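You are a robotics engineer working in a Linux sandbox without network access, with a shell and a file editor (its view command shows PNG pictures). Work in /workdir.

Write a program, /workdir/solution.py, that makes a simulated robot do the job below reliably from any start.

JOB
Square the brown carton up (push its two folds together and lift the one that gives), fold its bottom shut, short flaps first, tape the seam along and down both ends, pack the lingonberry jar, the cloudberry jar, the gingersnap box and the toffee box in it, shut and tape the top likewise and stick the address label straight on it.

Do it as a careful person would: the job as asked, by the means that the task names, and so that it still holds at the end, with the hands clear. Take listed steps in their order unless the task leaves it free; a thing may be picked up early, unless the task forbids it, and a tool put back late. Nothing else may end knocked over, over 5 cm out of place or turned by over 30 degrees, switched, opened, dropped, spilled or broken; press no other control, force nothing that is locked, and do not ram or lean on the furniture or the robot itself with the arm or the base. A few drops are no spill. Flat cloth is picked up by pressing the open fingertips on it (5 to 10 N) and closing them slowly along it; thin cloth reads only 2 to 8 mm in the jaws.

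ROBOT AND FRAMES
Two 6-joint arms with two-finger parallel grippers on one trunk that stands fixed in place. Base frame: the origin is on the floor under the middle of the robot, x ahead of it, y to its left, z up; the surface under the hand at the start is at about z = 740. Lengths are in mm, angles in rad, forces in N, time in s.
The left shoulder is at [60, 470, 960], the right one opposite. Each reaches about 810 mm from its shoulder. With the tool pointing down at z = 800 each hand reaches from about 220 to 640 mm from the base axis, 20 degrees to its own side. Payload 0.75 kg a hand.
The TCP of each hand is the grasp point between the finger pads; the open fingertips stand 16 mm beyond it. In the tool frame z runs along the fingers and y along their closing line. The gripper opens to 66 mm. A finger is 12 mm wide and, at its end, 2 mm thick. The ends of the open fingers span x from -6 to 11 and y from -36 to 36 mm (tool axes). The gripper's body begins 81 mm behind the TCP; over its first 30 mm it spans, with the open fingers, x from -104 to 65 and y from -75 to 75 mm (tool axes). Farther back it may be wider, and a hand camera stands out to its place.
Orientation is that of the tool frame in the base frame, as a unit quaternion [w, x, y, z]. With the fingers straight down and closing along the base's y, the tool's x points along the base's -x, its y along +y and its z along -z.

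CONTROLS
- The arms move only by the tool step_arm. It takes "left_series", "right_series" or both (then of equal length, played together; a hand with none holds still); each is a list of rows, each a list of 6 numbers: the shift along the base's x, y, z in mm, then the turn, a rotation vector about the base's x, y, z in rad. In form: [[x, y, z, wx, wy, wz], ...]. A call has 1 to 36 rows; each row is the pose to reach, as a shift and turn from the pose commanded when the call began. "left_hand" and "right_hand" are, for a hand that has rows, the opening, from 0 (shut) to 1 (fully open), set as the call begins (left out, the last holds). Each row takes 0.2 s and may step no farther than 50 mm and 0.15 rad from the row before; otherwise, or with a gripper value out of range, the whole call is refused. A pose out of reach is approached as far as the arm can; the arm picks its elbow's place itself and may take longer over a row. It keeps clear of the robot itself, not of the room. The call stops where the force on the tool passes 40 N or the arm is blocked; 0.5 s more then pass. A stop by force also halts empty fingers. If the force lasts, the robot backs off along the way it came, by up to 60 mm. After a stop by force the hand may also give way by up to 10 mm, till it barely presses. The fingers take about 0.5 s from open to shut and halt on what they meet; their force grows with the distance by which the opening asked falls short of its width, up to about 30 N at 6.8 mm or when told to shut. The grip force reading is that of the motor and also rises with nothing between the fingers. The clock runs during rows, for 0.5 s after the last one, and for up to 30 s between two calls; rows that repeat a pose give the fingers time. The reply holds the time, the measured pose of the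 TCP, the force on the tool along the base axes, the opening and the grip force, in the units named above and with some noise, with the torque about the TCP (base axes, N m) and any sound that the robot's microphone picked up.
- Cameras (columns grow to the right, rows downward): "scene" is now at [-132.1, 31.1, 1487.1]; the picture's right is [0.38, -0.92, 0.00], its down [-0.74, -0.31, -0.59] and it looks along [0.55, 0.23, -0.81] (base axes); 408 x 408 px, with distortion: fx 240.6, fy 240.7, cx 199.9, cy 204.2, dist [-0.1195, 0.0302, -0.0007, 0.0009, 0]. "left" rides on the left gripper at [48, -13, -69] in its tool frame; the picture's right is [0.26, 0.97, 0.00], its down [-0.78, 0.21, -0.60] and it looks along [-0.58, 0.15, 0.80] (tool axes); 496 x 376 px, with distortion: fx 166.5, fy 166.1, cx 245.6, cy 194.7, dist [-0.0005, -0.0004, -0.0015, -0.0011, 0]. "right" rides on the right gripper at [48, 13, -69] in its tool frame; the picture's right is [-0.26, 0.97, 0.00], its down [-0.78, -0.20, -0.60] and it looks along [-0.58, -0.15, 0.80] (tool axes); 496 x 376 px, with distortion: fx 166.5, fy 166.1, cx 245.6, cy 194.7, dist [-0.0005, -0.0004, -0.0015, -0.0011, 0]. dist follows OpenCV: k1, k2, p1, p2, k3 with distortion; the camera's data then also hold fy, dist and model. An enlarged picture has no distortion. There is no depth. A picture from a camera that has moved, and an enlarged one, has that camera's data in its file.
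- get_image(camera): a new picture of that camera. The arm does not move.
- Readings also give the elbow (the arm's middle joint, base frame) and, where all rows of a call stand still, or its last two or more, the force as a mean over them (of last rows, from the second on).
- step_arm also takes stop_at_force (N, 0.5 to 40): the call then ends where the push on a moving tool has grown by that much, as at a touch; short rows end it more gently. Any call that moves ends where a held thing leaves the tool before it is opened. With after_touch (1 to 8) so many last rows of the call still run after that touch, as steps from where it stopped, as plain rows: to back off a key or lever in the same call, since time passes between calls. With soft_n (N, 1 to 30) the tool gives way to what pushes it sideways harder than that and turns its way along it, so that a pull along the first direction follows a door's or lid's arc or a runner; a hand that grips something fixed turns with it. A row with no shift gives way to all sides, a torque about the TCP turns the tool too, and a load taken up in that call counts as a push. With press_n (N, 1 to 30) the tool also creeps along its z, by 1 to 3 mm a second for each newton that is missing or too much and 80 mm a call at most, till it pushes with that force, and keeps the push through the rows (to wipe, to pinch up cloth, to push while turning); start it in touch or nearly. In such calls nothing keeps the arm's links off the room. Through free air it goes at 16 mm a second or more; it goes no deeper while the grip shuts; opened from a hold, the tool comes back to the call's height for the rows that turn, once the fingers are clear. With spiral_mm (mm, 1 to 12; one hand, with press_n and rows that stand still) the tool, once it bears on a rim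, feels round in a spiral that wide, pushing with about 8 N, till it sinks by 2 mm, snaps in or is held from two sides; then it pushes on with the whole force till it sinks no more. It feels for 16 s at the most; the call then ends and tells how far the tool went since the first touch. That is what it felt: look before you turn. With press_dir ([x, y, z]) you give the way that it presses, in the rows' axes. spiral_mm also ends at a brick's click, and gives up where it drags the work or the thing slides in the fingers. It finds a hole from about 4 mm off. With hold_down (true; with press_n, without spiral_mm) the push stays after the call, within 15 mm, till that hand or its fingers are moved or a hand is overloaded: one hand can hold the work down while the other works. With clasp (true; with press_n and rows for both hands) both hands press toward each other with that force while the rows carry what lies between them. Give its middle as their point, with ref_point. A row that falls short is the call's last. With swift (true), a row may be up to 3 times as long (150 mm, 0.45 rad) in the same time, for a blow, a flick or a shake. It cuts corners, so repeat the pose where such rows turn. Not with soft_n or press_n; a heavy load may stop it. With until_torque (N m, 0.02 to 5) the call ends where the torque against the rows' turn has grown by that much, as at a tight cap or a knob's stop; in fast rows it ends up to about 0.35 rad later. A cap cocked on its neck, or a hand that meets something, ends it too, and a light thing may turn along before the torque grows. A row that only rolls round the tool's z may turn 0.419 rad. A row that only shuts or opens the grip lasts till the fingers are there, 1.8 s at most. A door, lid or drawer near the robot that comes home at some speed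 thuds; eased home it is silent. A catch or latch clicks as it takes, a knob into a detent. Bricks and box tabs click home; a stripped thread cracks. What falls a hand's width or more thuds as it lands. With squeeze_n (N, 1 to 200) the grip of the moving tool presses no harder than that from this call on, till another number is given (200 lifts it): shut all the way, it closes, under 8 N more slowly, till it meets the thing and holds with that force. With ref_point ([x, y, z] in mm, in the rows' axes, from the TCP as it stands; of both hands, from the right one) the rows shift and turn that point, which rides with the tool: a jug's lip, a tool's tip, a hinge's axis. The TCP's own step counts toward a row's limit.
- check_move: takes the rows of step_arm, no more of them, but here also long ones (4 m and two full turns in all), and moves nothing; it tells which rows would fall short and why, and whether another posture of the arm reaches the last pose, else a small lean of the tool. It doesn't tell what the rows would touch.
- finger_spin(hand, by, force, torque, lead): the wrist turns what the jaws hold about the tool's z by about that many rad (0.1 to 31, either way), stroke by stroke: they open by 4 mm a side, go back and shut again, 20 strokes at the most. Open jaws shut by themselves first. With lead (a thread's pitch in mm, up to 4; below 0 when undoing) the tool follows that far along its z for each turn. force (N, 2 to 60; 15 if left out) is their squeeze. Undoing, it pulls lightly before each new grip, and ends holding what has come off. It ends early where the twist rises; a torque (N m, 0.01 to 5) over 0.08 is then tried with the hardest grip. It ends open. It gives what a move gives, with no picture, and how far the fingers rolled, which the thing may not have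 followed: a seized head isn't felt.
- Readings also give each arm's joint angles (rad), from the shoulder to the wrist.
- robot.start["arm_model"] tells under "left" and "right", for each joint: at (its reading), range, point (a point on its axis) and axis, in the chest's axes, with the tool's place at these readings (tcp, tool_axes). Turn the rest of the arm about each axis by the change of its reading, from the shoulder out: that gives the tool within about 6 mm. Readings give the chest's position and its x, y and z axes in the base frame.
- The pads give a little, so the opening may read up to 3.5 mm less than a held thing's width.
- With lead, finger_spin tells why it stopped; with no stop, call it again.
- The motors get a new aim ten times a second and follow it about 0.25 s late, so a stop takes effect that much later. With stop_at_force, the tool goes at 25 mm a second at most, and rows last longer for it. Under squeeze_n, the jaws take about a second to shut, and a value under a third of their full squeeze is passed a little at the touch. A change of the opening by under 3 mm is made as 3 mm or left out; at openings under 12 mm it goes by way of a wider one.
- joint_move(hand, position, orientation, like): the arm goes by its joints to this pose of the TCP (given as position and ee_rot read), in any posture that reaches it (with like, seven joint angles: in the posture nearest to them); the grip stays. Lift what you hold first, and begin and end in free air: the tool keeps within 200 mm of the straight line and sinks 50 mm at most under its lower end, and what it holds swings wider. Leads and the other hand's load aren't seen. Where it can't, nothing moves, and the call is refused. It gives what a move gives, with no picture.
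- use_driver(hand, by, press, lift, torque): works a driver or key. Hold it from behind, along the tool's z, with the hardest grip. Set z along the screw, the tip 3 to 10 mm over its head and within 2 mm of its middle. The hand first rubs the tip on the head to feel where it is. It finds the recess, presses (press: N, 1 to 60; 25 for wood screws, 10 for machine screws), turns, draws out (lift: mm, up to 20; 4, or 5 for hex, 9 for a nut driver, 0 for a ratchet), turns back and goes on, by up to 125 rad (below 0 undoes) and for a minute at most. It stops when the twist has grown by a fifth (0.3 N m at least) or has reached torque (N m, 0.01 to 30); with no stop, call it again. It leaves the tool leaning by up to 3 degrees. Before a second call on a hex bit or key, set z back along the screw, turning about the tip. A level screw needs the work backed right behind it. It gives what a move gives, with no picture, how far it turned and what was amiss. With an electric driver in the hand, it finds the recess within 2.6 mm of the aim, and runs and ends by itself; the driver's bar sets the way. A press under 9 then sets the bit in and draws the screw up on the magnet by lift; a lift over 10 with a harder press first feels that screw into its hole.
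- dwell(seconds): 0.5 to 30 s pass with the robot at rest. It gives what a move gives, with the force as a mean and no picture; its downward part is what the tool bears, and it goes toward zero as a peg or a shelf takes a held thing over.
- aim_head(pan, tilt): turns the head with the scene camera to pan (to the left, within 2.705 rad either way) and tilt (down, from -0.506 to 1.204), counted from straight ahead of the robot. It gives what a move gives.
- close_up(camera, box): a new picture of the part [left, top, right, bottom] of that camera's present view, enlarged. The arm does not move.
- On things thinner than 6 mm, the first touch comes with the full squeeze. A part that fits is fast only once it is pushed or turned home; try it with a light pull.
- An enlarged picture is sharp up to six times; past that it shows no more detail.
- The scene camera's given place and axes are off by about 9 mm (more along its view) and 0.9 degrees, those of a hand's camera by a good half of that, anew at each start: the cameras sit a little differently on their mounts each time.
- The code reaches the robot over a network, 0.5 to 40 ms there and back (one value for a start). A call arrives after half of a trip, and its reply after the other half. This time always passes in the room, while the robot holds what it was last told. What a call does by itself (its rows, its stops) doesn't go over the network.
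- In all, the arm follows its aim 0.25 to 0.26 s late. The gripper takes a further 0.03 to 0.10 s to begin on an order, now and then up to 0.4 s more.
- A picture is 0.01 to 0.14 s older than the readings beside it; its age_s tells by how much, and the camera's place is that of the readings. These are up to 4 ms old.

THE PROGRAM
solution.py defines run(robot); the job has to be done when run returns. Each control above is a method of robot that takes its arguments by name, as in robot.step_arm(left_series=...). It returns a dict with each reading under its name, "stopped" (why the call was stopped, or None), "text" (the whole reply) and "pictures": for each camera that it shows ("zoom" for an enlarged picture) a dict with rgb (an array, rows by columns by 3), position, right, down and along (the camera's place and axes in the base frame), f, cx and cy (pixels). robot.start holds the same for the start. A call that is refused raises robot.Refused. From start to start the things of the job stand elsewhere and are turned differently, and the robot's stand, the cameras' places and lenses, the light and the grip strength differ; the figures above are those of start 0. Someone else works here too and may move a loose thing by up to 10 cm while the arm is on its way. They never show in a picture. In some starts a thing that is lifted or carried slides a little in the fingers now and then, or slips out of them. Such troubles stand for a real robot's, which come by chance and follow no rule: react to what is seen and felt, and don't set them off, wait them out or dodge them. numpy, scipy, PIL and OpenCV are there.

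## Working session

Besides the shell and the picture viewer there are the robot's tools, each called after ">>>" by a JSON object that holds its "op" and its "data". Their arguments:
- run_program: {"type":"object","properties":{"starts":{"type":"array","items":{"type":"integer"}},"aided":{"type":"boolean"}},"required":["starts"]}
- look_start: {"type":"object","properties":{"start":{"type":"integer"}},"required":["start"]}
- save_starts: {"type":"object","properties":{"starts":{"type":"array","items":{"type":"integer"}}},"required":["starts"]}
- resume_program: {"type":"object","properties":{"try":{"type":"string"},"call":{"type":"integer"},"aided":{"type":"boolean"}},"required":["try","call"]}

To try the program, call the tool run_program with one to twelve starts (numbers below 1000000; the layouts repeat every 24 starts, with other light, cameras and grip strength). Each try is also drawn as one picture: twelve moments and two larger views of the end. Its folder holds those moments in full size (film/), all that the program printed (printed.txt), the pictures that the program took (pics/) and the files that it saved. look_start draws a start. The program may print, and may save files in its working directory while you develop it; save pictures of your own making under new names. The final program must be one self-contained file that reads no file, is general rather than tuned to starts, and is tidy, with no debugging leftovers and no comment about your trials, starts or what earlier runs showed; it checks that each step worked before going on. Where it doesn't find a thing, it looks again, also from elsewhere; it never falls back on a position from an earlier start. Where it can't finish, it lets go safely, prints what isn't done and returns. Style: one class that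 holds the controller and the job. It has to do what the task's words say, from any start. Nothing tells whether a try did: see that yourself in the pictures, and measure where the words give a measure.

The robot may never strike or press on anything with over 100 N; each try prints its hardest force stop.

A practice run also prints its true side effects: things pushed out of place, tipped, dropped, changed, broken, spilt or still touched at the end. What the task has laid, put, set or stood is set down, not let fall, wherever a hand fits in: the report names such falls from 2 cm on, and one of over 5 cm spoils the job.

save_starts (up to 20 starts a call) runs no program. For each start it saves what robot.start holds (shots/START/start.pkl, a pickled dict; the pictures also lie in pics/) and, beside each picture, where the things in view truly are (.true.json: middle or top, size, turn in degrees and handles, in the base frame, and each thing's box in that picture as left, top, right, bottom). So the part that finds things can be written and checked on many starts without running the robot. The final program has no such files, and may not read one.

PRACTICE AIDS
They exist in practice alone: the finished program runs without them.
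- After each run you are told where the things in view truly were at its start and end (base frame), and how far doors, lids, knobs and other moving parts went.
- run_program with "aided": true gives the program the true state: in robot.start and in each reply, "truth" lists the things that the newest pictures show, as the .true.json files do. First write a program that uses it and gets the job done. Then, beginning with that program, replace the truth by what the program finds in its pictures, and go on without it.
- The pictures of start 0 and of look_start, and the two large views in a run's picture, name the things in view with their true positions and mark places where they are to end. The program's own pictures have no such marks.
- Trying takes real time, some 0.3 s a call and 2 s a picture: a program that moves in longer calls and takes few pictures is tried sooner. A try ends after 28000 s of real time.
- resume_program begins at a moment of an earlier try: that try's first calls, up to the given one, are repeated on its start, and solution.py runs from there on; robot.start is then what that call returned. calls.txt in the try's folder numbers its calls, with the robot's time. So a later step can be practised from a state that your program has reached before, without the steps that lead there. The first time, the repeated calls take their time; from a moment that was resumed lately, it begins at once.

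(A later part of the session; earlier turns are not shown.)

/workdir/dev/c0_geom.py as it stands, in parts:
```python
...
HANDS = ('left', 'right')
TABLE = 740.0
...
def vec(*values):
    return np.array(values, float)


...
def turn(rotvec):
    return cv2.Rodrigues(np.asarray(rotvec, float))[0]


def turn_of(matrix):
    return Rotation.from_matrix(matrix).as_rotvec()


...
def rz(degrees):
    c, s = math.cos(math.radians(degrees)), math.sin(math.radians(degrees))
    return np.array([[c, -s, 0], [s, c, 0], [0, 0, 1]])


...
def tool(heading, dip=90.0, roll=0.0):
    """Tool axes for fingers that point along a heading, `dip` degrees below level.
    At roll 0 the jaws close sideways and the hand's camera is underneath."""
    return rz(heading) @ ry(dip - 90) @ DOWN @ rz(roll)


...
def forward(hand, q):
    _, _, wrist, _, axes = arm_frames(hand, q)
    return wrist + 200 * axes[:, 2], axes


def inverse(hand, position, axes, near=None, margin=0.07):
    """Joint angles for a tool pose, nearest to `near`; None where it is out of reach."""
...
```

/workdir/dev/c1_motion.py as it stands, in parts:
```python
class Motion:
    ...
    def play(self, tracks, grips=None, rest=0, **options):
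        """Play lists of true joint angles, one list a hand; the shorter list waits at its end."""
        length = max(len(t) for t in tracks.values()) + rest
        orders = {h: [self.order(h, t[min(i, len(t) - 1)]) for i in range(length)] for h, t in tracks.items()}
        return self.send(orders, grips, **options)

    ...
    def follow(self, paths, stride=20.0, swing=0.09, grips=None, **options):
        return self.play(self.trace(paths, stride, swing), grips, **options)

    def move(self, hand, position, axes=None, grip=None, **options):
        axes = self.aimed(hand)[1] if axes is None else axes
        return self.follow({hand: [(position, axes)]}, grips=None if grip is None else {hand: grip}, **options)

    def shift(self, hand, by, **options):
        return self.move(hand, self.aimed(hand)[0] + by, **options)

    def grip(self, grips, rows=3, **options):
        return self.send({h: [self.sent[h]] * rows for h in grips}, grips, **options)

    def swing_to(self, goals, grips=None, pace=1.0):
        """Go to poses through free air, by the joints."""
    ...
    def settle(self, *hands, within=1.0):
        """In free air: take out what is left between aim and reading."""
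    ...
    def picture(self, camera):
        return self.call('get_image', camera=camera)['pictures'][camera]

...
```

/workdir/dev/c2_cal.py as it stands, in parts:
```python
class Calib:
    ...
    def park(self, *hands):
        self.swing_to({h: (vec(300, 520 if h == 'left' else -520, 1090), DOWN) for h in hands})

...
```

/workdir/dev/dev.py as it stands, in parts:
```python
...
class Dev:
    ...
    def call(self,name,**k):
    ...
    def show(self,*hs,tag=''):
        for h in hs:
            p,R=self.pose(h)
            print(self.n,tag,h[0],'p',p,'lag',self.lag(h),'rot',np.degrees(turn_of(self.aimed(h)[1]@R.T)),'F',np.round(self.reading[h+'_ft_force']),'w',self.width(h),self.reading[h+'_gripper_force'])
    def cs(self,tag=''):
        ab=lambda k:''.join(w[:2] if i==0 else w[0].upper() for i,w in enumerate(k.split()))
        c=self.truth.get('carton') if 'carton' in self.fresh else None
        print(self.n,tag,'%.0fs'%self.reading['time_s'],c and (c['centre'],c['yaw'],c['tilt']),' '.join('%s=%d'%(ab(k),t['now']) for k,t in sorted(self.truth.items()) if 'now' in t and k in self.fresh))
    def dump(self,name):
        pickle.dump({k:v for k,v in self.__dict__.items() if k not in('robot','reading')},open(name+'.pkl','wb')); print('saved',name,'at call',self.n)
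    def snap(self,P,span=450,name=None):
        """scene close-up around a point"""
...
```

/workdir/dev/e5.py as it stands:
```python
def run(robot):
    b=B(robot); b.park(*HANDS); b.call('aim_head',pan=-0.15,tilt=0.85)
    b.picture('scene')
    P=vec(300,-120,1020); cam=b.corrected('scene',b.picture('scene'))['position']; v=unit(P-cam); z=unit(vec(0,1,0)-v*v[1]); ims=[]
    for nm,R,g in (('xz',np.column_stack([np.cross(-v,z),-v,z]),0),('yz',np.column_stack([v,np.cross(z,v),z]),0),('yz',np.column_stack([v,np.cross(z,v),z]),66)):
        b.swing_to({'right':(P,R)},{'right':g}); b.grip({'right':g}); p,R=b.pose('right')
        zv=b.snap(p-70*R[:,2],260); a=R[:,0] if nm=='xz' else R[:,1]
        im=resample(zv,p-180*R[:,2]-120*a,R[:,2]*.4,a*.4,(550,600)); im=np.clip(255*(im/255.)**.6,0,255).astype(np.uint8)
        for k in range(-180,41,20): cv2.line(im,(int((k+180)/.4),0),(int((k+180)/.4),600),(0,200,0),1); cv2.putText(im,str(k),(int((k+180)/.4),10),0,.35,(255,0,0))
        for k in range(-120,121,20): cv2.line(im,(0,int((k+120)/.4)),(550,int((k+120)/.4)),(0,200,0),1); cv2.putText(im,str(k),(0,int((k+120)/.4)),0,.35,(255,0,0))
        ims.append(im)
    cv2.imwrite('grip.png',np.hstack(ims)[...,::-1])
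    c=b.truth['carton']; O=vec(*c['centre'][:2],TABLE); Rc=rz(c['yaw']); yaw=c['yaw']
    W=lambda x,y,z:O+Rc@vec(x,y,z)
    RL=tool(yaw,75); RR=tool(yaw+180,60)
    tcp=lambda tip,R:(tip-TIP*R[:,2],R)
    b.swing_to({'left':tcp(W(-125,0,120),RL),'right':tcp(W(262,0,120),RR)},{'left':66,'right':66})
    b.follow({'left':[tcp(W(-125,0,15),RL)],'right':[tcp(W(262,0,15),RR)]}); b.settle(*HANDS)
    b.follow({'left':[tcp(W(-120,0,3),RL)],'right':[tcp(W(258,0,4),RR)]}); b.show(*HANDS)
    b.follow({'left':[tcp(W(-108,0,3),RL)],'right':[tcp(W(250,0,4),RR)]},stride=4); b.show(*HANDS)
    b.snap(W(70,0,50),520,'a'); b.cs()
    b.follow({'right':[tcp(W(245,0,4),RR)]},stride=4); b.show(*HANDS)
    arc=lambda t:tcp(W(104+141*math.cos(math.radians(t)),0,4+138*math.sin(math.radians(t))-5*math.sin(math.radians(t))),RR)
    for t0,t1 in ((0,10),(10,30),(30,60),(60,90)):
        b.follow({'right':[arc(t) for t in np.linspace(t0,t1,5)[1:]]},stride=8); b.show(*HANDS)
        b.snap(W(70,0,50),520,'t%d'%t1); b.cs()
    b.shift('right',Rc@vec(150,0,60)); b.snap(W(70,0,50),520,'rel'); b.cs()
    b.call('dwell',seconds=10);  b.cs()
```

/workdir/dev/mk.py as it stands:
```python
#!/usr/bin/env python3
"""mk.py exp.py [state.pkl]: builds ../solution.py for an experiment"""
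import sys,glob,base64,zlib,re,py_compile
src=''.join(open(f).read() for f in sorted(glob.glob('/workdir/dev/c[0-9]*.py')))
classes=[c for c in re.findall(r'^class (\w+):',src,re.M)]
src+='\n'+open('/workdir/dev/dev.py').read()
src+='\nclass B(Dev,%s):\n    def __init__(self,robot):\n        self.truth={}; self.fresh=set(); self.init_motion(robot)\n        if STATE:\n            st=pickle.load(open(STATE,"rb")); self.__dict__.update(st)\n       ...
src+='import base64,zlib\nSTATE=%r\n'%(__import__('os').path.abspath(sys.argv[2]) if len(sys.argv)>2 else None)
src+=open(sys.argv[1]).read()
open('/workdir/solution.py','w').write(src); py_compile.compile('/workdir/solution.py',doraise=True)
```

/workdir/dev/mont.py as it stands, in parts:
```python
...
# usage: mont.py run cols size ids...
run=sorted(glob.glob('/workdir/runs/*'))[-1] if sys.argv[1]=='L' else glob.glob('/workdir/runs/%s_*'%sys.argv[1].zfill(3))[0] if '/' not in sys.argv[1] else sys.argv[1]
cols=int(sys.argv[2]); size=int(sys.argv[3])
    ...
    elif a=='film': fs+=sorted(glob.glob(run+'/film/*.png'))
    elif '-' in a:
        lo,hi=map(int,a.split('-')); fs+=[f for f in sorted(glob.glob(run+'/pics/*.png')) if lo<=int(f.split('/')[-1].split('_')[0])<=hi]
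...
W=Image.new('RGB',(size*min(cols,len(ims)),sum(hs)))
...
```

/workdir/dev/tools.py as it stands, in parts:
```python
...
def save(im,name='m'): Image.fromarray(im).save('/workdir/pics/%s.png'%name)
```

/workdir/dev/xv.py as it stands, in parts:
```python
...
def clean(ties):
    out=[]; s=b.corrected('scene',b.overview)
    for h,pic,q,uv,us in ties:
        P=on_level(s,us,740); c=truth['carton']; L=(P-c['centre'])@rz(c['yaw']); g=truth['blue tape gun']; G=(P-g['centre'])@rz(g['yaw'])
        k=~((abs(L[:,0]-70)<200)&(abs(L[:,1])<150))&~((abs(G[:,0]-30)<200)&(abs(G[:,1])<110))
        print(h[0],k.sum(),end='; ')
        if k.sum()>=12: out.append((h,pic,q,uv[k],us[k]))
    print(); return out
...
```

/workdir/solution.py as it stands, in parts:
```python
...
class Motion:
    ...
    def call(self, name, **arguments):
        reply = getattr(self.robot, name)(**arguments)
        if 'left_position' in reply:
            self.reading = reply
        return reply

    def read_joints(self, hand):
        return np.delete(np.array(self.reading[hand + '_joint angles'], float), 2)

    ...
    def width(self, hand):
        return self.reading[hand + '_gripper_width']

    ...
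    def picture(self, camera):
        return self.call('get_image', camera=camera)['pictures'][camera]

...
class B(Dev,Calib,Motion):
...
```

```bash
cd /workdir/dev; python3 - <<'EOF'
s=open('mont.py').read()
s=s.replace("run=glob.glob('/workdir/runs/%s_*'%sys.argv[1].zfill(3))[0] if '/' not in sys.argv[1] else sys.argv[1]","run=sorted(glob.glob('/workdir/runs/*'))[-1] if sys.argv[1]=='L' else glob.glob('/workdir/runs/%s_*'%sys.argv[1].zfill(3))[0] if '/' not in sys.argv[1] else sys.argv[1]")
open('mont.py','w').write(s)
EOF
python3 mont.py L 3 408 's[0-9]*.png'; python3 -c "
from PIL import Image
a=Image.open('/workdir/runs/010_start8/grip.png'); m=Image.open('/workdir/pics/m.png'); W=Image.new('RGB',(1650,600+m.height)); W.paste(a,(0,0)); W.paste(m,(0,600)); W.save('/workdir/pics/m.png')"
```

```text
Traceback (most recent call last):
  File "/workdir/dev/mont.py", line 11, in <module>
    lo,hi=map(int,a.split('-')); fs+=[f for f in sorted(glob.glob(run+'/pics/*.png')) if lo<=int(f.split('/')[-1].split('_')[0])<=hi]
    ^^^^^
ValueError: invalid literal for int() with base 10: 's[0'
Traceback (most recent call last):
  File "<string>", line 3, in <module>
    a=Image.open('/workdir/runs/010_start8/grip.png'); m=Image.open('/workdir/pics/m.png'); W=Image.new('RGB',(1650,600+m.height)); W.paste(a,(0,0)); W.paste(m,(0,600)); W.save('/workdir/pics/m.png')
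FileNotFoundError: [Errno 2] No such file or directory: '/workdir/runs/010_start8/grip.png'
```

View /workdir/pics/m.png

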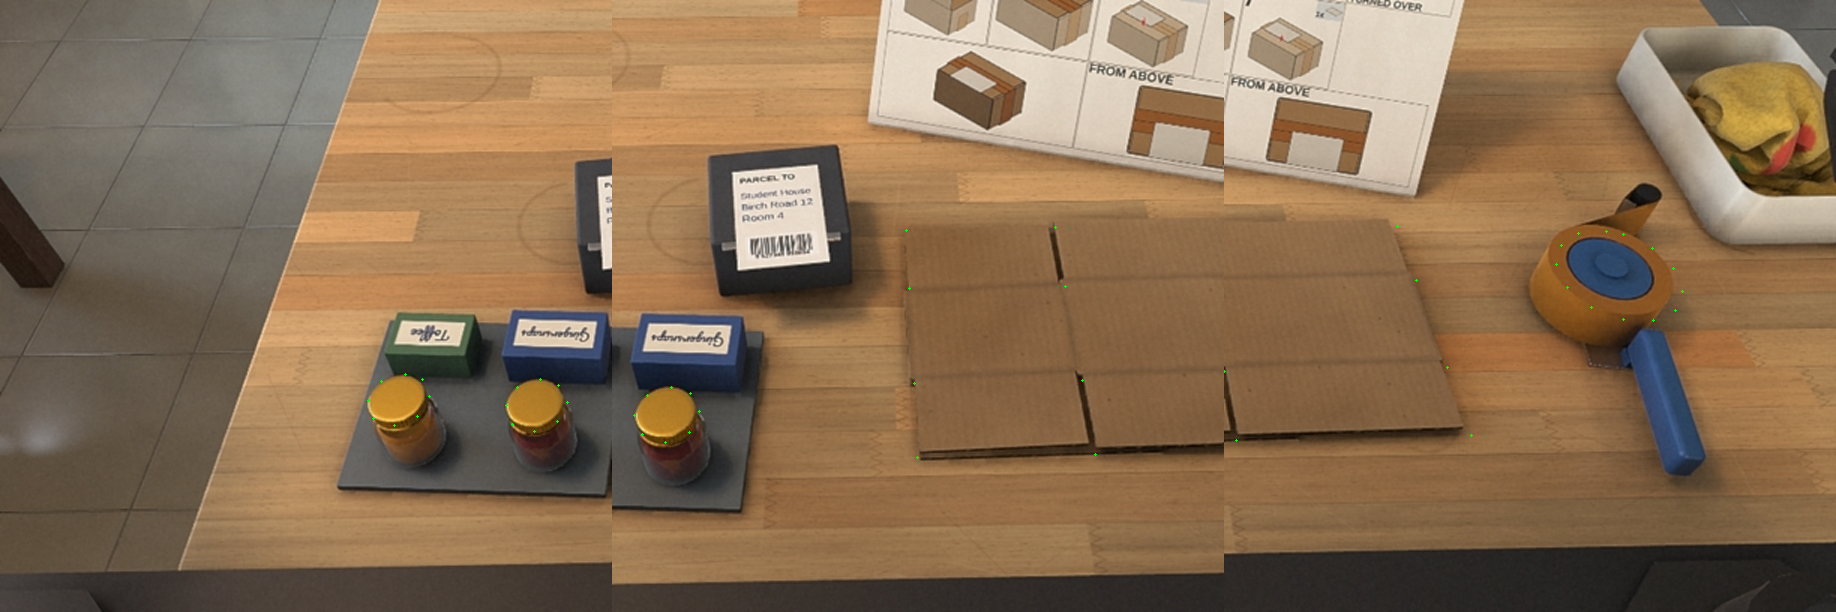

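```bash
cd /workdir/dev; sed -i "s/elif '-' in a:/elif '-' in a and '*' not in a:/" mont.py; cat > mock.py <<'EOF'
#!/usr/bin/env python3
"""kinematic dry run of ../solution.py: mock.py START [state.pkl]"""
import sys,pickle,json,runpy,os,io,contextlib,traceback
import numpy as np
from c0_geom import *
class Refused(Exception): pass
class Mock:
    Refused=Refused
    def __init__(s,i,st):
        s.start=pickle.load(open(f'/workdir/shots/{i}/start.pkl','rb')); th={}
        for c in('scene','left','right'):
            for t in json.load(open(f'/workdir/shots/{i}/pics/000_{c}.true.json'))['things']: th[t['name']]=t
        if i==8: th['blue tape gun']={'name':'blue tape gun','centre':[427,-540,769],'yaw':-9}
        s.start['truth']=list(th.values()); s.r=dict(s.start); s.pics=s.start['pictures']; s.t=0
        s.q={h:np.delete(np.array(s.r[h+'_joint angles']),2) for h in HANDS}
        if st and 'sent' in st:
            s.q=dict(st['sent']); s.start=s.rep()
    def rep(s):
        r=dict(s.r); r['time_s']=s.t; r['text']=''
        for h in HANDS: r[h+'_joint angles']=list(np.insert(s.q[h],2,0)); r[h+'_position']=list(forward(h,s.q[h])[0])
        return r
    def step_arm(s,**k):
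        n=0
        for h in HANDS:
            if h+'_hand' in k: s.r[h+'_gripper_width']=66*k[h+'_hand']
            if h+'_series' not in k: continue
            p,R=forward(h,s.q[h]); n=len(k[h+'_series']); last=np.zeros(3),np.eye(3)
            for row in k[h+'_series']:
                T=turn(row[3:]); assert np.linalg.norm(row[:3]-last[0])<=50 and np.linalg.norm(turn_of(T@last[1].T))<=.15,'row too long'
                last=np.array(row[:3]),T
                q=inverse(h,p+row[:3],T@R,s.q[h],margin=0)
                if q is None: print('MOCK unreachable',h,p+row[:3],file=sys.stderr)
                else: s.q[h]=q
        s.t+=.2*n+.5
        return s.rep()
    def get_image(s,camera): return {**s.rep(),'pictures':s.pics}
    def close_up(s,camera,box): return {'text':'','stopped':None,'pictures':{'zoom':s.pics[camera]}}
    def aim_head(s,pan,tilt): return s.rep()
    def dwell(s,seconds): s.t+=seconds; return s.rep()
os.makedirs('/tmp/mock',exist_ok=True); 
g=runpy.run_path('/workdir/solution.py'); os.chdir('/tmp/mock')
m=Mock(int(sys.argv[1]),pickle.load(open(g['STATE'],'rb')) if g.get('STATE') else None)
o=io.StringIO()
try:
    with contextlib.redirect_stdout(o): g['run'](m)
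    print('mock ok, %.0f s'%m.t)
except Exception: print(o.getvalue()[-600:]); traceback.print_exc(limit=-5)
EOF
chmod +x mock.py
sed -i "s/np.column_stack(\[np.cross(-v,z),-v,z\])/np.column_stack([np.cross(v,z),v,z])/" e5.py; ./mk.py e5.py cal8.pkl; ./mock.py 8
```

```text
Traceback (most recent call last):
  File "/workdir/dev/./mock.py", line 45, in <module>
    with contextlib.redirect_stdout(o): g['run'](m)
                                        ~~~~~~~~^^^
  File "/workdir/solution.py", line 524, in run
    b.swing_to({'right':(P,R)},{'right':g}); b.grip({'right':g}); p,R=b.pose('right')
    ~~~~~~~~~~^^^^^^^^^^^^^^^^^^^^^^^^^^^^^
  File "/workdir/solution.py", line 294, in swing_to
    raise Failed(f'the {hand} hand cannot reach {np.round(position)}')
<run_path>.Failed: the right hand cannot reach [ 300. -120. 1020.]
```

```bash
cd /workdir/dev; python3 - <<'EOF'
s=open('e5.py').read()
s=s.replace("P=vec(300,-120,1020)","P=vec(380,-80,1000)").replace("        b.swing_to({'right':(P,R)},{'right':g});","        if inverse('right',P,R) is None: R=R@rz(180)\n        b.swing_to({'right':(P,R)},{'right':g});")
open('e5.py','w').write(s)
EOF
./mk.py e5.py cal8.pkl; ./mock.py 8
```

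```text
mock ok, 52 s
```

>>> {"op": "run_program", "data": {"starts": [8], "aided": true}}

```text
start 8: the program ran to its end; ended at 55 s after 34 calls; force stops 0; side effects: parcel label feed is still touched; picture: runs/011_start8/film.png
truly, at the start (base frame, mm): brown carton middle [442.0, -133.0, 742.0], turned -89.0 degrees; lingonberry jar middle [321.0, 153.0, 781.0], turned 87.0 degrees; brown carton inside top [398.0, -134.0, 813.0], turned -89.0 degrees; cloudberry jar middle [327.0, 263.0, 781.0], turned 87.0 degrees; gingersnap box middle [408.0, 148.0, 768.0], turned 87.0 degrees; toffee box middle [414.0, 258.0, 765.0], turned 87.0 degrees; address label middle [518.0, 76.0, 815.0], turned -84.0 degrees; preserve board middle [366.0, 206.0, 744.0], turned 87.0 degrees; label feeder middle [544.0, 79.0, 777.0], turned -84.0 degrees; brown carton left bottom flap middle [360.0, -105.0, 748.0], turned to 0.0 degrees (shut 90.0, open 0.0); brown carton front bottom flap middle [356.0, -135.0, 742.0], turned to 0.0 degrees (shut 90.0, open 0.0); brown carton back bottom flap middle [359.0, -275.0, 751.0], turned to 0.0 degrees (shut 90.0, open 0.0); brown carton left wall middle [442.0, -103.0, 748.0], turned to 2.0 degrees (shut 90.0, open 0.0); brown carton back wall middle [445.0, -273.0, 751.0], turned to 178.0 degrees (shut 90.0, open 0.0); brown carton left top flap middle [524.0, -102.0, 748.0], turned to 0.0 degrees (shut 90.0, open 0.0); brown carton front top flap middle [529.0, -132.0, 742.0], turned to 0.0 degrees (shut 90.0, open 0.0)
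truly, at the end (base frame, mm): brown carton middle [442.0, -133.0, 742.0], turned -89.0 degrees; lingonberry jar middle [321.0, 153.0, 781.0], turned 87.0 degrees; brown carton inside top [398.0, -134.0, 813.0], turned -89.0 degrees; cloudberry jar middle [327.0, 263.0, 781.0], turned 87.0 degrees; gingersnap box middle [408.0, 148.0, 768.0], turned 87.0 degrees; toffee box middle [414.0, 258.0, 765.0], turned 87.0 degrees; address label middle [518.0, 77.0, 815.0], turned -84.0 degrees; brown carton left wall middle [442.0, -103.0, 748.0], turned to 2.0 degrees (shut 90.0, open 0.0); brown carton left top flap middle [524.0, -102.0, 748.0], turned to 0.0 degrees (shut 90.0, open 0.0); brown carton left bottom flap middle [360.0, -105.0, 748.0], turned to 0.0 degrees (shut 90.0, open 0.0); brown carton front top flap middle [529.0, -132.0, 742.0], turned to 0.0 degrees (shut 90.0, open 0.0); brown carton front bottom flap middle [356.0, -135.0, 742.0], turned to 0.0 degrees (shut 90.0, open 0.0); label feeder middle [544.0, 79.0, 777.0], turned -84.0 degrees; brown carton right wall middle [445.0, -304.0, 744.0], turned to 2.0 degrees (shut 90.0, open 0.0); blue tape gun middle [427.0, -540.0, 769.0], turned -9.0 degrees; brown carton back wall middle [445.0, -273.0, 751.0], turned to 178.0 degrees (shut 90.0, open 0.0)
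truly, parts that move: brown carton left bottom flap turns from 90 (shut) to 0 (open) degrees: 0 at the start, 0 to 0 on the way, 0 at the end; brown carton front bottom flap turns from 90 (shut) to 0 (open) degrees: 0 at the start, 0 to 0 on the way, 0 at the end; brown carton back bottom flap turns from 90 (shut) to 0 (open) degrees: 0 at the start, 0 to 0 on the way, 0 at the end; brown carton left wall turns from 90 (shut) to 0 (open) degrees: 2 at the start, 2 to 2 on the way, 2 at the end; brown carton back wall turns from 90 (shut) to 0 (open) degrees: 178 at the start, 178 to 178 on the way, 178 at the end; brown carton left top flap turns from 90 (shut) to 0 (open) degrees: 0 at the start, 0 to 0 on the way, 0 at the end; brown carton front top flap turns from 90 (shut) to 0 (open) degrees: 0 at the start, 0 to 0 on the way, 0 at the end; brown carton back top flap turns from 90 (shut) to 0 (open) degrees: 0 at the start, 0 to 0 on the way, 0 at the end
20  l p [437.7 -10.1 759.1] lag [ 2.1  1.2 -0.6] rot [ 0.1 -0.5 -0.7] F [-4. -1. 11.] w 65.9 0.0
20  r p [ 446.3 -398.8  759. ] lag [ 0.3 -0.2 -1.2] rot [ 0.1 -0.  -0. ] F [-7.  0.  5.] w 65.9 0.2
21  l p [444.  -14.5 760.1] lag [-4.  -6.3 -1.6] rot [-0.6 -1.  -2.4] F [-18.  22.  13.] w 65.2 0.0
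21  r p [ 447.4 -391.9  759.6] lag [-0.9  0.9 -1.8] rot [-0.3  0.2 -0. ] F [ 3. -2.  2.] w 65.9 0.0
22  32s ([442.0, -133.0, 742.0], -89.0, 0) baBF=0 baW=178 frBF=0 frTF=0 leBF=0 leTF=0 leW=2 riBF=0
23  l p [444.2 -14.7 759.5] lag [-4.1 -6.2 -1. ] rot [-0.6 -1.1 -2.6] F [-18.  20.  12.] w 65.2 0.1
23  r p [ 447.8 -385.7  759.6] lag [-1.4 -0.3 -1.7] rot [-0.3  0.1  0.1] F [ 6. -2.  1.] w 65.9 0.1
24  l p [444.2 -14.7 759.8] lag [-4.2 -6.1 -1.3] rot [-0.6 -1.1 -2.7] F [-18.  23.  12.] w 65.2 0.1
24  r p [ 445.4 -384.1  778.8] lag [1.  0.3 2.2] rot [-0.2 -0.2 -0.1] F [10. -2. -9.] w 65.9 0.1
25  34s ([442.0, -133.0, 742.0], -89.0, 0) baBF=0 baW=178 frBF=0 frTF=0 leBF=0 leTF=0 leW=2 riBF=0
26  l p [444.  -14.6 759.1] lag [-4.  -6.3 -0.6] rot [-0.7 -1.2 -2.8] F [-17.  20.  12.] w 65.2 0.1
26  r p [ 445.8 -368.4  821.3] lag [0.3 1.3 3.1] rot [ 0.3 -0.  -0.1] F [-1.  0. -8.] w 65.9 0.0
27  36s ([442.0, -133.0, 742.0], -89.0, 0) baBF=0 baW=178 frBF=0 frTF=0 leBF=0 leTF=0 leW=2 riBF=0
28  l p [444.4 -15.  759.7] lag [-4.4 -5.9 -1.3] rot [-0.6 -1.1 -2.8] F [-13.  17.  13.] w 64.8 0.2
28  r p [ 444.5 -316.8  869.4] lag [0.7 1.3 3.6] rot [ 0.2 -0.  -0.1] F [-2. -0. -8.] w 65.9 0.1
29  39s ([442.0, -133.0, 742.0], -89.0, 0) baBF=0 baW=178 frBF=0 frTF=0 leBF=0 leTF=0 leW=2 riBF=0
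30  l p [444.1 -14.7 758.5] lag [-4.1 -6.2 -0.1] rot [-0.7 -1.2 -2.8] F [-13.  16.  12.] w 64.8 0.1
30  r p [ 443.5 -246.9  890. ] lag [0.4 1.9 0.8] rot [ 0.1  0.3 -0.1] F [-12.  -4.   0.] w 65.9 0.1
31  42s ([442.0, -133.0, 742.0], -89.0, 0) baBF=0 baTF=0 baW=178 frBF=0 frTF=0 leBF=0 leTF=0 leW=2
33  44s ([442.0, -133.0, 742.0], -89.0, 0) baW=178 frBF=0 frTF=0 leBF=0 leTF=0 leW=2 riBF=0
34  55s ([442.0, -133.0, 742.0], -89.0, 0) baW=178 frBF=0 frTF=0 leBF=0 leTF=0 leW=2
```

```bash
cd /workdir/dev; python3 mont.py L 4 408 's[0-9]*.png'; python3 -c "
from PIL import Image
a=Image.open('/workdir/runs/011_start8/grip.png'); m=Image.open('/workdir/pics/m.png'); W=Image.new('RGB',(1650,600+m.height)); W.paste(a,(0,0)); W.paste(m,(0,600)); W.save('/workdir/pics/m.png')"; cat ../runs/011*/printed.txt
```

```text
(1632, 816) 6
20  l p [437.7 -10.1 759.1] lag [ 2.1  1.2 -0.6] rot [ 0.1 -0.5 -0.7] F [-4. -1. 11.] w 65.9 0.0
20  r p [ 446.3 -398.8  759. ] lag [ 0.3 -0.2 -1.2] rot [ 0.1 -0.  -0. ] F [-7.  0.  5.] w 65.9 0.2
21  l p [444.  -14.5 760.1] lag [-4.  -6.3 -1.6] rot [-0.6 -1.  -2.4] F [-18.  22.  13.] w 65.2 0.0
21  r p [ 447.4 -391.9  759.6] lag [-0.9  0.9 -1.8] rot [-0.3  0.2 -0. ] F [ 3. -2.  2.] w 65.9 0.0
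22  32s ([442.0, -133.0, 742.0], -89.0, 0) baBF=0 baW=178 frBF=0 frTF=0 leBF=0 leTF=0 leW=2 riBF=0
23  l p [444.2 -14.7 759.5] lag [-4.1 -6.2 -1. ] rot [-0.6 -1.1 -2.6] F [-18.  20.  12.] w 65.2 0.1
23  r p [ 447.8 -385.7  759.6] lag [-1.4 -0.3 -1.7] rot [-0.3  0.1  0.1] F [ 6. -2.  1.] w 65.9 0.1
24  l p [444.2 -14.7 759.8] lag [-4.2 -6.1 -1.3] rot [-0.6 -1.1 -2.7] F [-18.  23.  12.] w 65.2 0.1
24  r p [ 445.4 -384.1  778.8] lag [1.  0.3 2.2] rot [-0.2 -0.2 -0.1] F [10. -2. -9.] w 65.9 0.1
25  34s ([442.0, -133.0, 742.0], -89.0, 0) baBF=0 baW=178 frBF=0 frTF=0 leBF=0 leTF=0 leW=2 riBF=0
26  l p [444.  -14.6 759.1] lag [-4.  -6.3 -0.6] rot [-0.7 -1.2 -2.8] F [-17.  20.  12.] w 65.2 0.1
26  r p [ 445.8 -368.4  821.3] lag [0.3 1.3 3.1] rot [ 0.3 -0.  -0.1] F [-1.  0. -8.] w 65.9 0.0
27  36s ([442.0, -133.0, 742.0], -89.0, 0) baBF=0 baW=178 frBF=0 frTF=0 leBF=0 leTF=0 leW=2 riBF=0
28  l p [444.4 -15.  759.7] lag [-4.4 -5.9 -1.3] rot [-0.6 -1.1 -2.8] F [-13.  17.  13.] w 64.8 0.2
28  r p [ 444.5 -316.8  869.4] lag [0.7 1.3 3.6] rot [ 0.2 -0.  -0.1] F [-2. -0. -8.] w 65.9 0.1
29  39s ([442.0, -133.0, 742.0], -89.0, 0) baBF=0 baW=178 frBF=0 frTF=0 leBF=0 leTF=0 leW=2 riBF=0
30  l p [444.1 -14.7 758.5] lag [-4.1 -6.2 -0.1] rot [-0.7 -1.2 -2.8] F [-13.  16.  12.] w 64.8 0.1
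30  r p [ 443.5 -246.9  890. ] lag [0.4 1.9 0.8] rot [ 0.1  0.3 -0.1] F [-12.  -4.   0.] w 65.9 0.1
31  42s ([442.0, -133.0, 742.0], -89.0, 0) baBF=0 baTF=0 baW=178 frBF=0 frTF=0 leBF=0 leTF=0 leW=2
33  44s ([442.0, -133.0, 742.0], -89.0, 0) baW=178 frBF=0 frTF=0 leBF=0 leTF=0 leW=2 riBF=0
34  55s ([442.0, -133.0, 742.0], -89.0, 0) baW=178 frBF=0 frTF=0 leBF=0 leTF=0 leW=2
```

View /workdir/pics/m.png

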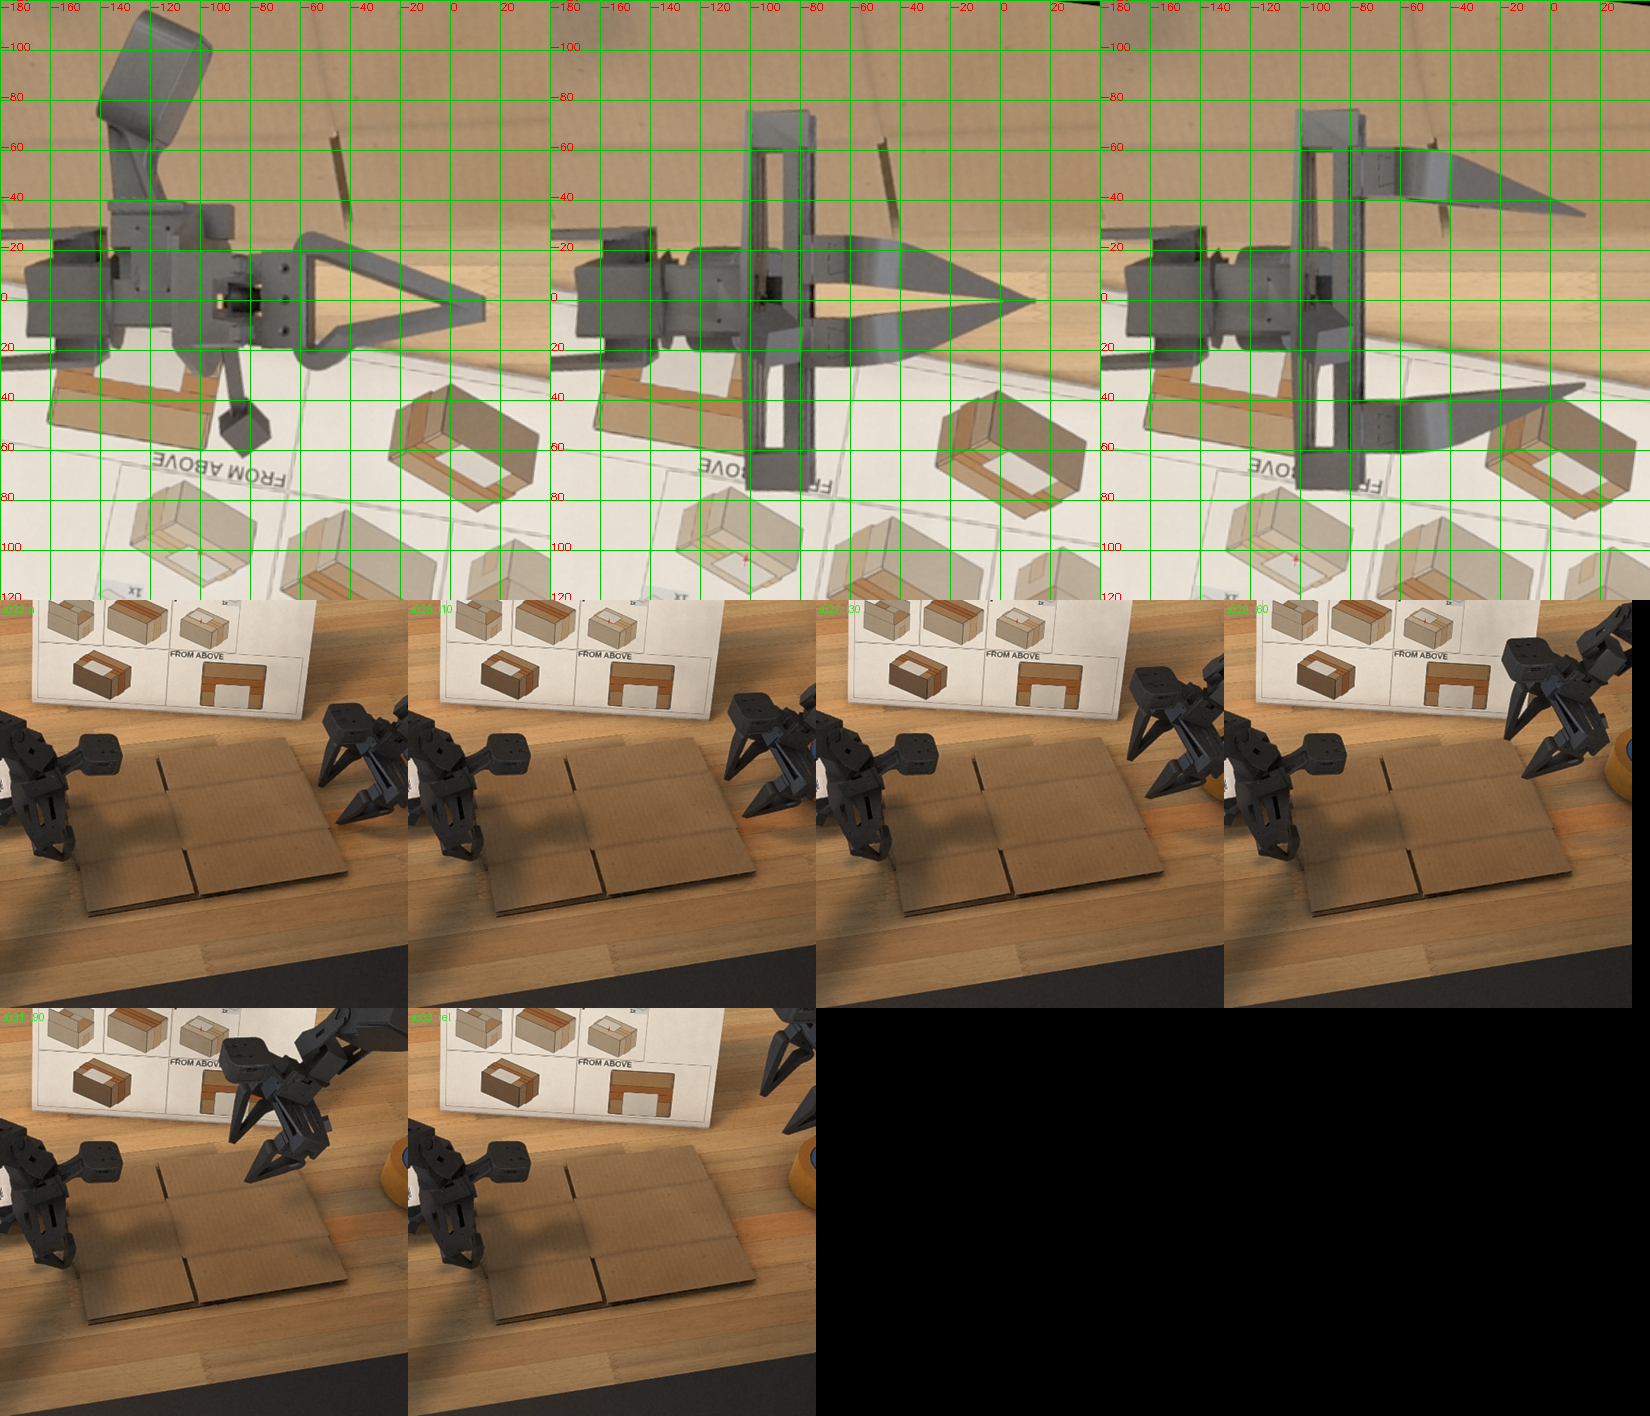

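```bash
cd /workdir/dev; cat > e5.py <<'EOF'
tcp=lambda tip,R:(tip-14*R[:,2],R)
def run(robot):
    b=B(robot); b.park(*HANDS); b.call('aim_head',pan=-0.15,tilt=0.85)
    b.picture('scene')
    c=b.truth['carton']; O=vec(*c['centre'][:2],TABLE); Rc=rz(c['yaw']); yaw=c['yaw']
    W=lambda x,y,z:O+Rc@vec(x,y,z)
    R=tool(yaw+180,80)
    b.swing_to({'right':tcp(W(75,0,60),R)},{'right':66}); b.move('right',*tcp(W(75,0,16),R)); b.show('right')
    b.play({'right':[b.aim['right']]*3},press_n=5,press_dir=[0,0,-1]); b.show('right')
    b.shift('right',vec(-80,-10,0),stride=10,press_n=5,press_dir=[0,0,-1]); b.show('right')
    b.shift('right',vec(0,0,100)); b.show('right')
    b.snap(W(70,0,50),520,'drag'); b.cs()
    c=b.truth['carton']; O=vec(*c['centre'][:2],TABLE); Rc=rz(c['yaw']); yaw=c['yaw']
    RL=tool(yaw,75); RR=tool(yaw+180,60)
    b.swing_to({'left':tcp(W(-125,0,120),RL),'right':tcp(W(262,0,120),RR)},{'left':66,'right':66})
    b.follow({'left':[tcp(W(-115,0,15),RL)],'right':[tcp(W(255,0,15),RR)]}); b.settle(*HANDS)
    b.follow({'left':[tcp(W(-112,0,3),RL)],'right':[tcp(W(252,0,4),RR)]}); b.show(*HANDS)
    b.follow({'left':[tcp(W(-102,0,3),RL)],'right':[tcp(W(244,0,4),RR)]},stride=4); b.show(*HANDS)
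    b.snap(W(70,0,50),520,'a'); b.cs()
    b.follow({'right':[tcp(W(237,0,4),RR)]},stride=4); b.show(*HANDS)
    arc=lambda t:tcp(W(100+136*math.cos(math.radians(t)),0,4+130*math.sin(math.radians(t))),RR)
    for t0,t1 in ((0,10),(10,30),(30,60),(60,90)):
        b.follow({'right':[arc(t) for t in np.linspace(t0,t1,5)[1:]]},stride=8); b.show(*HANDS)
        b.snap(W(70,0,50),520,'t%d'%t1); b.cs()
    b.dump('sq')
    b.shift('right',Rc@vec(150,0,60)); b.snap(W(70,0,50),520,'rel'); b.cs()
    b.call('dwell',seconds=10);  b.cs()
EOF
./mk.py e5.py cal8.pkl; ./mock.py 8
```

```text
mock ok, 46 s
```

>>> {"op": "run_program", "data": {"starts": [8], "aided": true}}

```text
start 8: the program ran to its end; ended at 46 s after 27 calls; force stops 3, the hardest at 45 N; side effects: none; picture: runs/012_start8/film.png
truly, at the start (base frame, mm): brown carton middle [442.0, -133.0, 742.0], turned -89.0 degrees; lingonberry jar middle [321.0, 153.0, 781.0], turned 87.0 degrees; brown carton inside top [398.0, -134.0, 813.0], turned -89.0 degrees; cloudberry jar middle [327.0, 263.0, 781.0], turned 87.0 degrees; gingersnap box middle [408.0, 148.0, 768.0], turned 87.0 degrees; toffee box middle [414.0, 258.0, 765.0], turned 87.0 degrees; address label middle [518.0, 76.0, 815.0], turned -84.0 degrees; preserve board middle [366.0, 206.0, 744.0], turned 87.0 degrees; label feeder middle [544.0, 79.0, 777.0], turned -84.0 degrees; brown carton left bottom flap middle [360.0, -105.0, 748.0], turned to 0.0 degrees (shut 90.0, open 0.0); brown carton front bottom flap middle [356.0, -135.0, 742.0], turned to 0.0 degrees (shut 90.0, open 0.0); brown carton back bottom flap middle [359.0, -275.0, 751.0], turned to 0.0 degrees (shut 90.0, open 0.0); brown carton left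 wall middle [442.0, -103.0, 748.0], turned to 2.0 degrees (shut 90.0, open 0.0); brown carton back wall middle [445.0, -273.0, 751.0], turned to 178.0 degrees (shut 90.0, open 0.0); brown carton left top flap middle [524.0, -102.0, 748.0], turned to 0.0 degrees (shut 90.0, open 0.0); brown carton front top flap middle [529.0, -132.0, 742.0], turned to 0.0 degrees (shut 90.0, open 0.0)
truly, at the end (base frame, mm): brown carton middle [377.0, -136.0, 742.0], turned -91.0 degrees; lingonberry jar middle [321.0, 153.0, 781.0], turned 87.0 degrees; brown carton inside top [332.0, -136.0, 813.0], turned -91.0 degrees; cloudberry jar middle [327.0, 263.0, 781.0], turned 87.0 degrees; gingersnap box middle [408.0, 148.0, 768.0], turned 87.0 degrees; toffee box middle [414.0, 258.0, 765.0], turned 87.0 degrees; address label middle [518.0, 76.0, 815.0], turned -84.0 degrees; brown carton left wall middle [377.0, -100.0, 773.0], turned to 22.9 degrees (shut 90.0, open 0.0); brown carton left top flap middle [460.0, -102.0, 773.0], turned to 0.0 degrees (shut 90.0, open 0.0); brown carton left bottom flap middle [295.0, -99.0, 773.0], turned to 0.0 degrees (shut 90.0, open 0.0); brown carton front top flap middle [463.0, -138.0, 742.0], turned to 0.2 degrees (shut 90.0, open 0.0); brown carton front bottom flap middle [290.0, -135.0, 742.0], turned to 0.2 degrees (shut 90.0, open 0.0); label feeder middle [544.0, 79.0, 777.0], turned -84.0 degrees; blue tape gun middle [427.0, -540.0, 769.0], turned -9.0 degrees; brown carton right wall middle [373.0, -302.0, 769.0], turned to 22.9 degrees (shut 90.0, open 0.0); preserve board middle [366.0, 206.0, 744.0], turned 87.0 degrees
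truly, parts that move: brown carton left bottom flap turns from 90 (shut) to 0 (open) degrees: 0 at the start, 0 to 0 on the way, 0 at the end; brown carton front bottom flap turns from 90 (shut) to 0 (open) degrees: 0 at the start, 0 to 0.2 on the way, 0.2 at the end; brown carton back bottom flap turns from 90 (shut) to 0 (open) degrees: 0 at the start, 0 to 0 on the way, 0 at the end; brown carton left wall turns from 90 (shut) to 0 (open) degrees: 2 at the start, 2 to 68 on the way, 22.9 at the end; brown carton back wall turns from 90 (shut) to 0 (open) degrees: 178 at the start, 112 to 178 on the way, 157.1 at the end; brown carton left top flap turns from 90 (shut) to 0 (open) degrees: 0 at the start, 0 to 0 on the way, 0 at the end; brown carton front top flap turns from 90 (shut) to 0 (open) degrees: 0 at the start, 0 to 0.2 on the way, 0.2 at the end; brown carton back top flap turns from 90 (shut) to 0 (open) degrees: 0 at the start, 0 to 0 on the way, 0 at the end
 at 40 N (the readings are from after the stop); the commanded pose is now the measured one
13  l p [373.4 -21.4 758.7] lag [-0.4 -0.9 -2.2] rot [ 0.1 -0.1 -0.2] F [-10.  15.   8.] w 65.9 0.1
13  r p [ 371.9 -401.   758.8] lag [ 1.1  4.  -2.7] rot [-0.3  0.  -0.2] F [-12. -13.  23.] w 65.9 0.2
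14  l p [377.5 -29.7 759.4] lag [-4.5 -2.7 -2.9] rot [ 0.1 -0.1 -0.9] F [-9. 15.  5.] w 65.9 0.4
14  r p [ 372.8 -401.8  759.2] lag [ 0.2 12.8 -3.1] rot [0.3 0.4 0. ] F [ -8. -27.  28.] w 66.2 0.1
15  23s ([373.0, -139.0, 742.0], -90.0, 0) baBF=0 baTF=0 baW=178 frBF=0 frTF=0 leBF=0 leTF=0 leW=2
STOP 16 stopped in row 2 (right hand): the force on the tool passed its limit at 45 N (the readings are from after the stop); the commanded pose is now the measured one
16  l p [374.9 -32.8 759.1] lag [-1.9  0.4 -2.6] rot [ 0.1  0.1 -0.3] F [-8. 11.  0.] w 65.9 0.0
16  r p [ 373.4 -398.4  759.4] lag [0. 0. 0.] rot [0. 0. 0.] F [ 1.  2. -0.] w 65.9 0.0
17  l p [378.4 -29.2 759. ] lag [-5.4 -3.1 -2.5] rot [-0.4  0.2 -0.2] F [-3.  9.  4.] w 65.9 0.1
17  r p [ 371.1 -385.2  775.1] lag [1.9 6.2 3.6] rot [ 0.2 -0.1  0. ] F [ 4. -7. -8.] w 65.9 0.0
18  26s ([374.0, -138.0, 746.0], -90.0, 2) baBF=0 baTF=0 baW=178 frBF=0 frTF=0 leBF=0 leTF=0 leW=2
19  l p [379.2 -27.8 758.8] lag [-6.2 -4.6 -2.3] rot [-0.6  0.2 -0.1] F [-2.  8.  3.] w 65.9 0.0
19  r p [ 373.  -371.9  817.5] lag [0.  9.1 3.6] rot [ 0.6 -0.1  0.1] F [-2. -8. -7.] w 65.9 0.0
20  28s ([374.0, -137.0, 743.0], -90.0, 1) baBF=0 baTF=0 baW=155 frBF=0 frTF=0 leBF=0 leTF=0 leW=24 riBF=0
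21  l p [380.1 -26.7 758.7] lag [-7.1 -5.7 -2.1] rot [-0.7  0.2 -0. ] F [-1. 10.  4.] w 65.9 0.0
21  r p [ 377.1 -323.1  874.3] lag [-4.1 10.1 -5.6] rot [0.1 1.1 0.6] F [ -3. -14.   7.] w 65.9 0.0
22  31s ([374.0, -138.0, 742.0], -90.0, 0) baBF=0 baTF=0 baW=123 frBF=0 frTF=0 leBF=0 leTF=0 leW=57 riBF=0
STOP 23 stopped in row 10 (right hand): the force on the tool passed its limit at 40 N (the readings are from after the stop); the commanded pose is now the measured one
23  l p [386.9 -23.4 763.2] lag [-13.9  -8.9  -6.7] rot [-0.6  0.8  0.8] F [-6. 10.  2.] w 65.9 0.1
23  r p [ 384.5 -294.9  889.2] lag [0. 0. 0.] rot [0. 0. 0.] F [ 7. -0.  2.] w 65.9 0.0
24  33s ([377.0, -135.0, 742.0], -91.0, 0) baTF=0 baW=112 frTF=0 leBF=0 leTF=0 leW=67 riBF=0 riTF=0 riW=67
saved sq at call 24
26  35s ([377.0, -136.0, 742.0], -91.0, 0) baW=157 frBF=0 frTF=0 leBF=0 leTF=0 leW=22
27  46s ([377.0, -136.0, 742.0], -91.0, 0) baW=157 frBF=0 frTF=0 leBF=0 leTF=0 leW=22
```

```bash
cd /workdir/dev; python3 mont.py L 4 408 's[0-9]*.png'
```

```text
(1632, 816) 7
```

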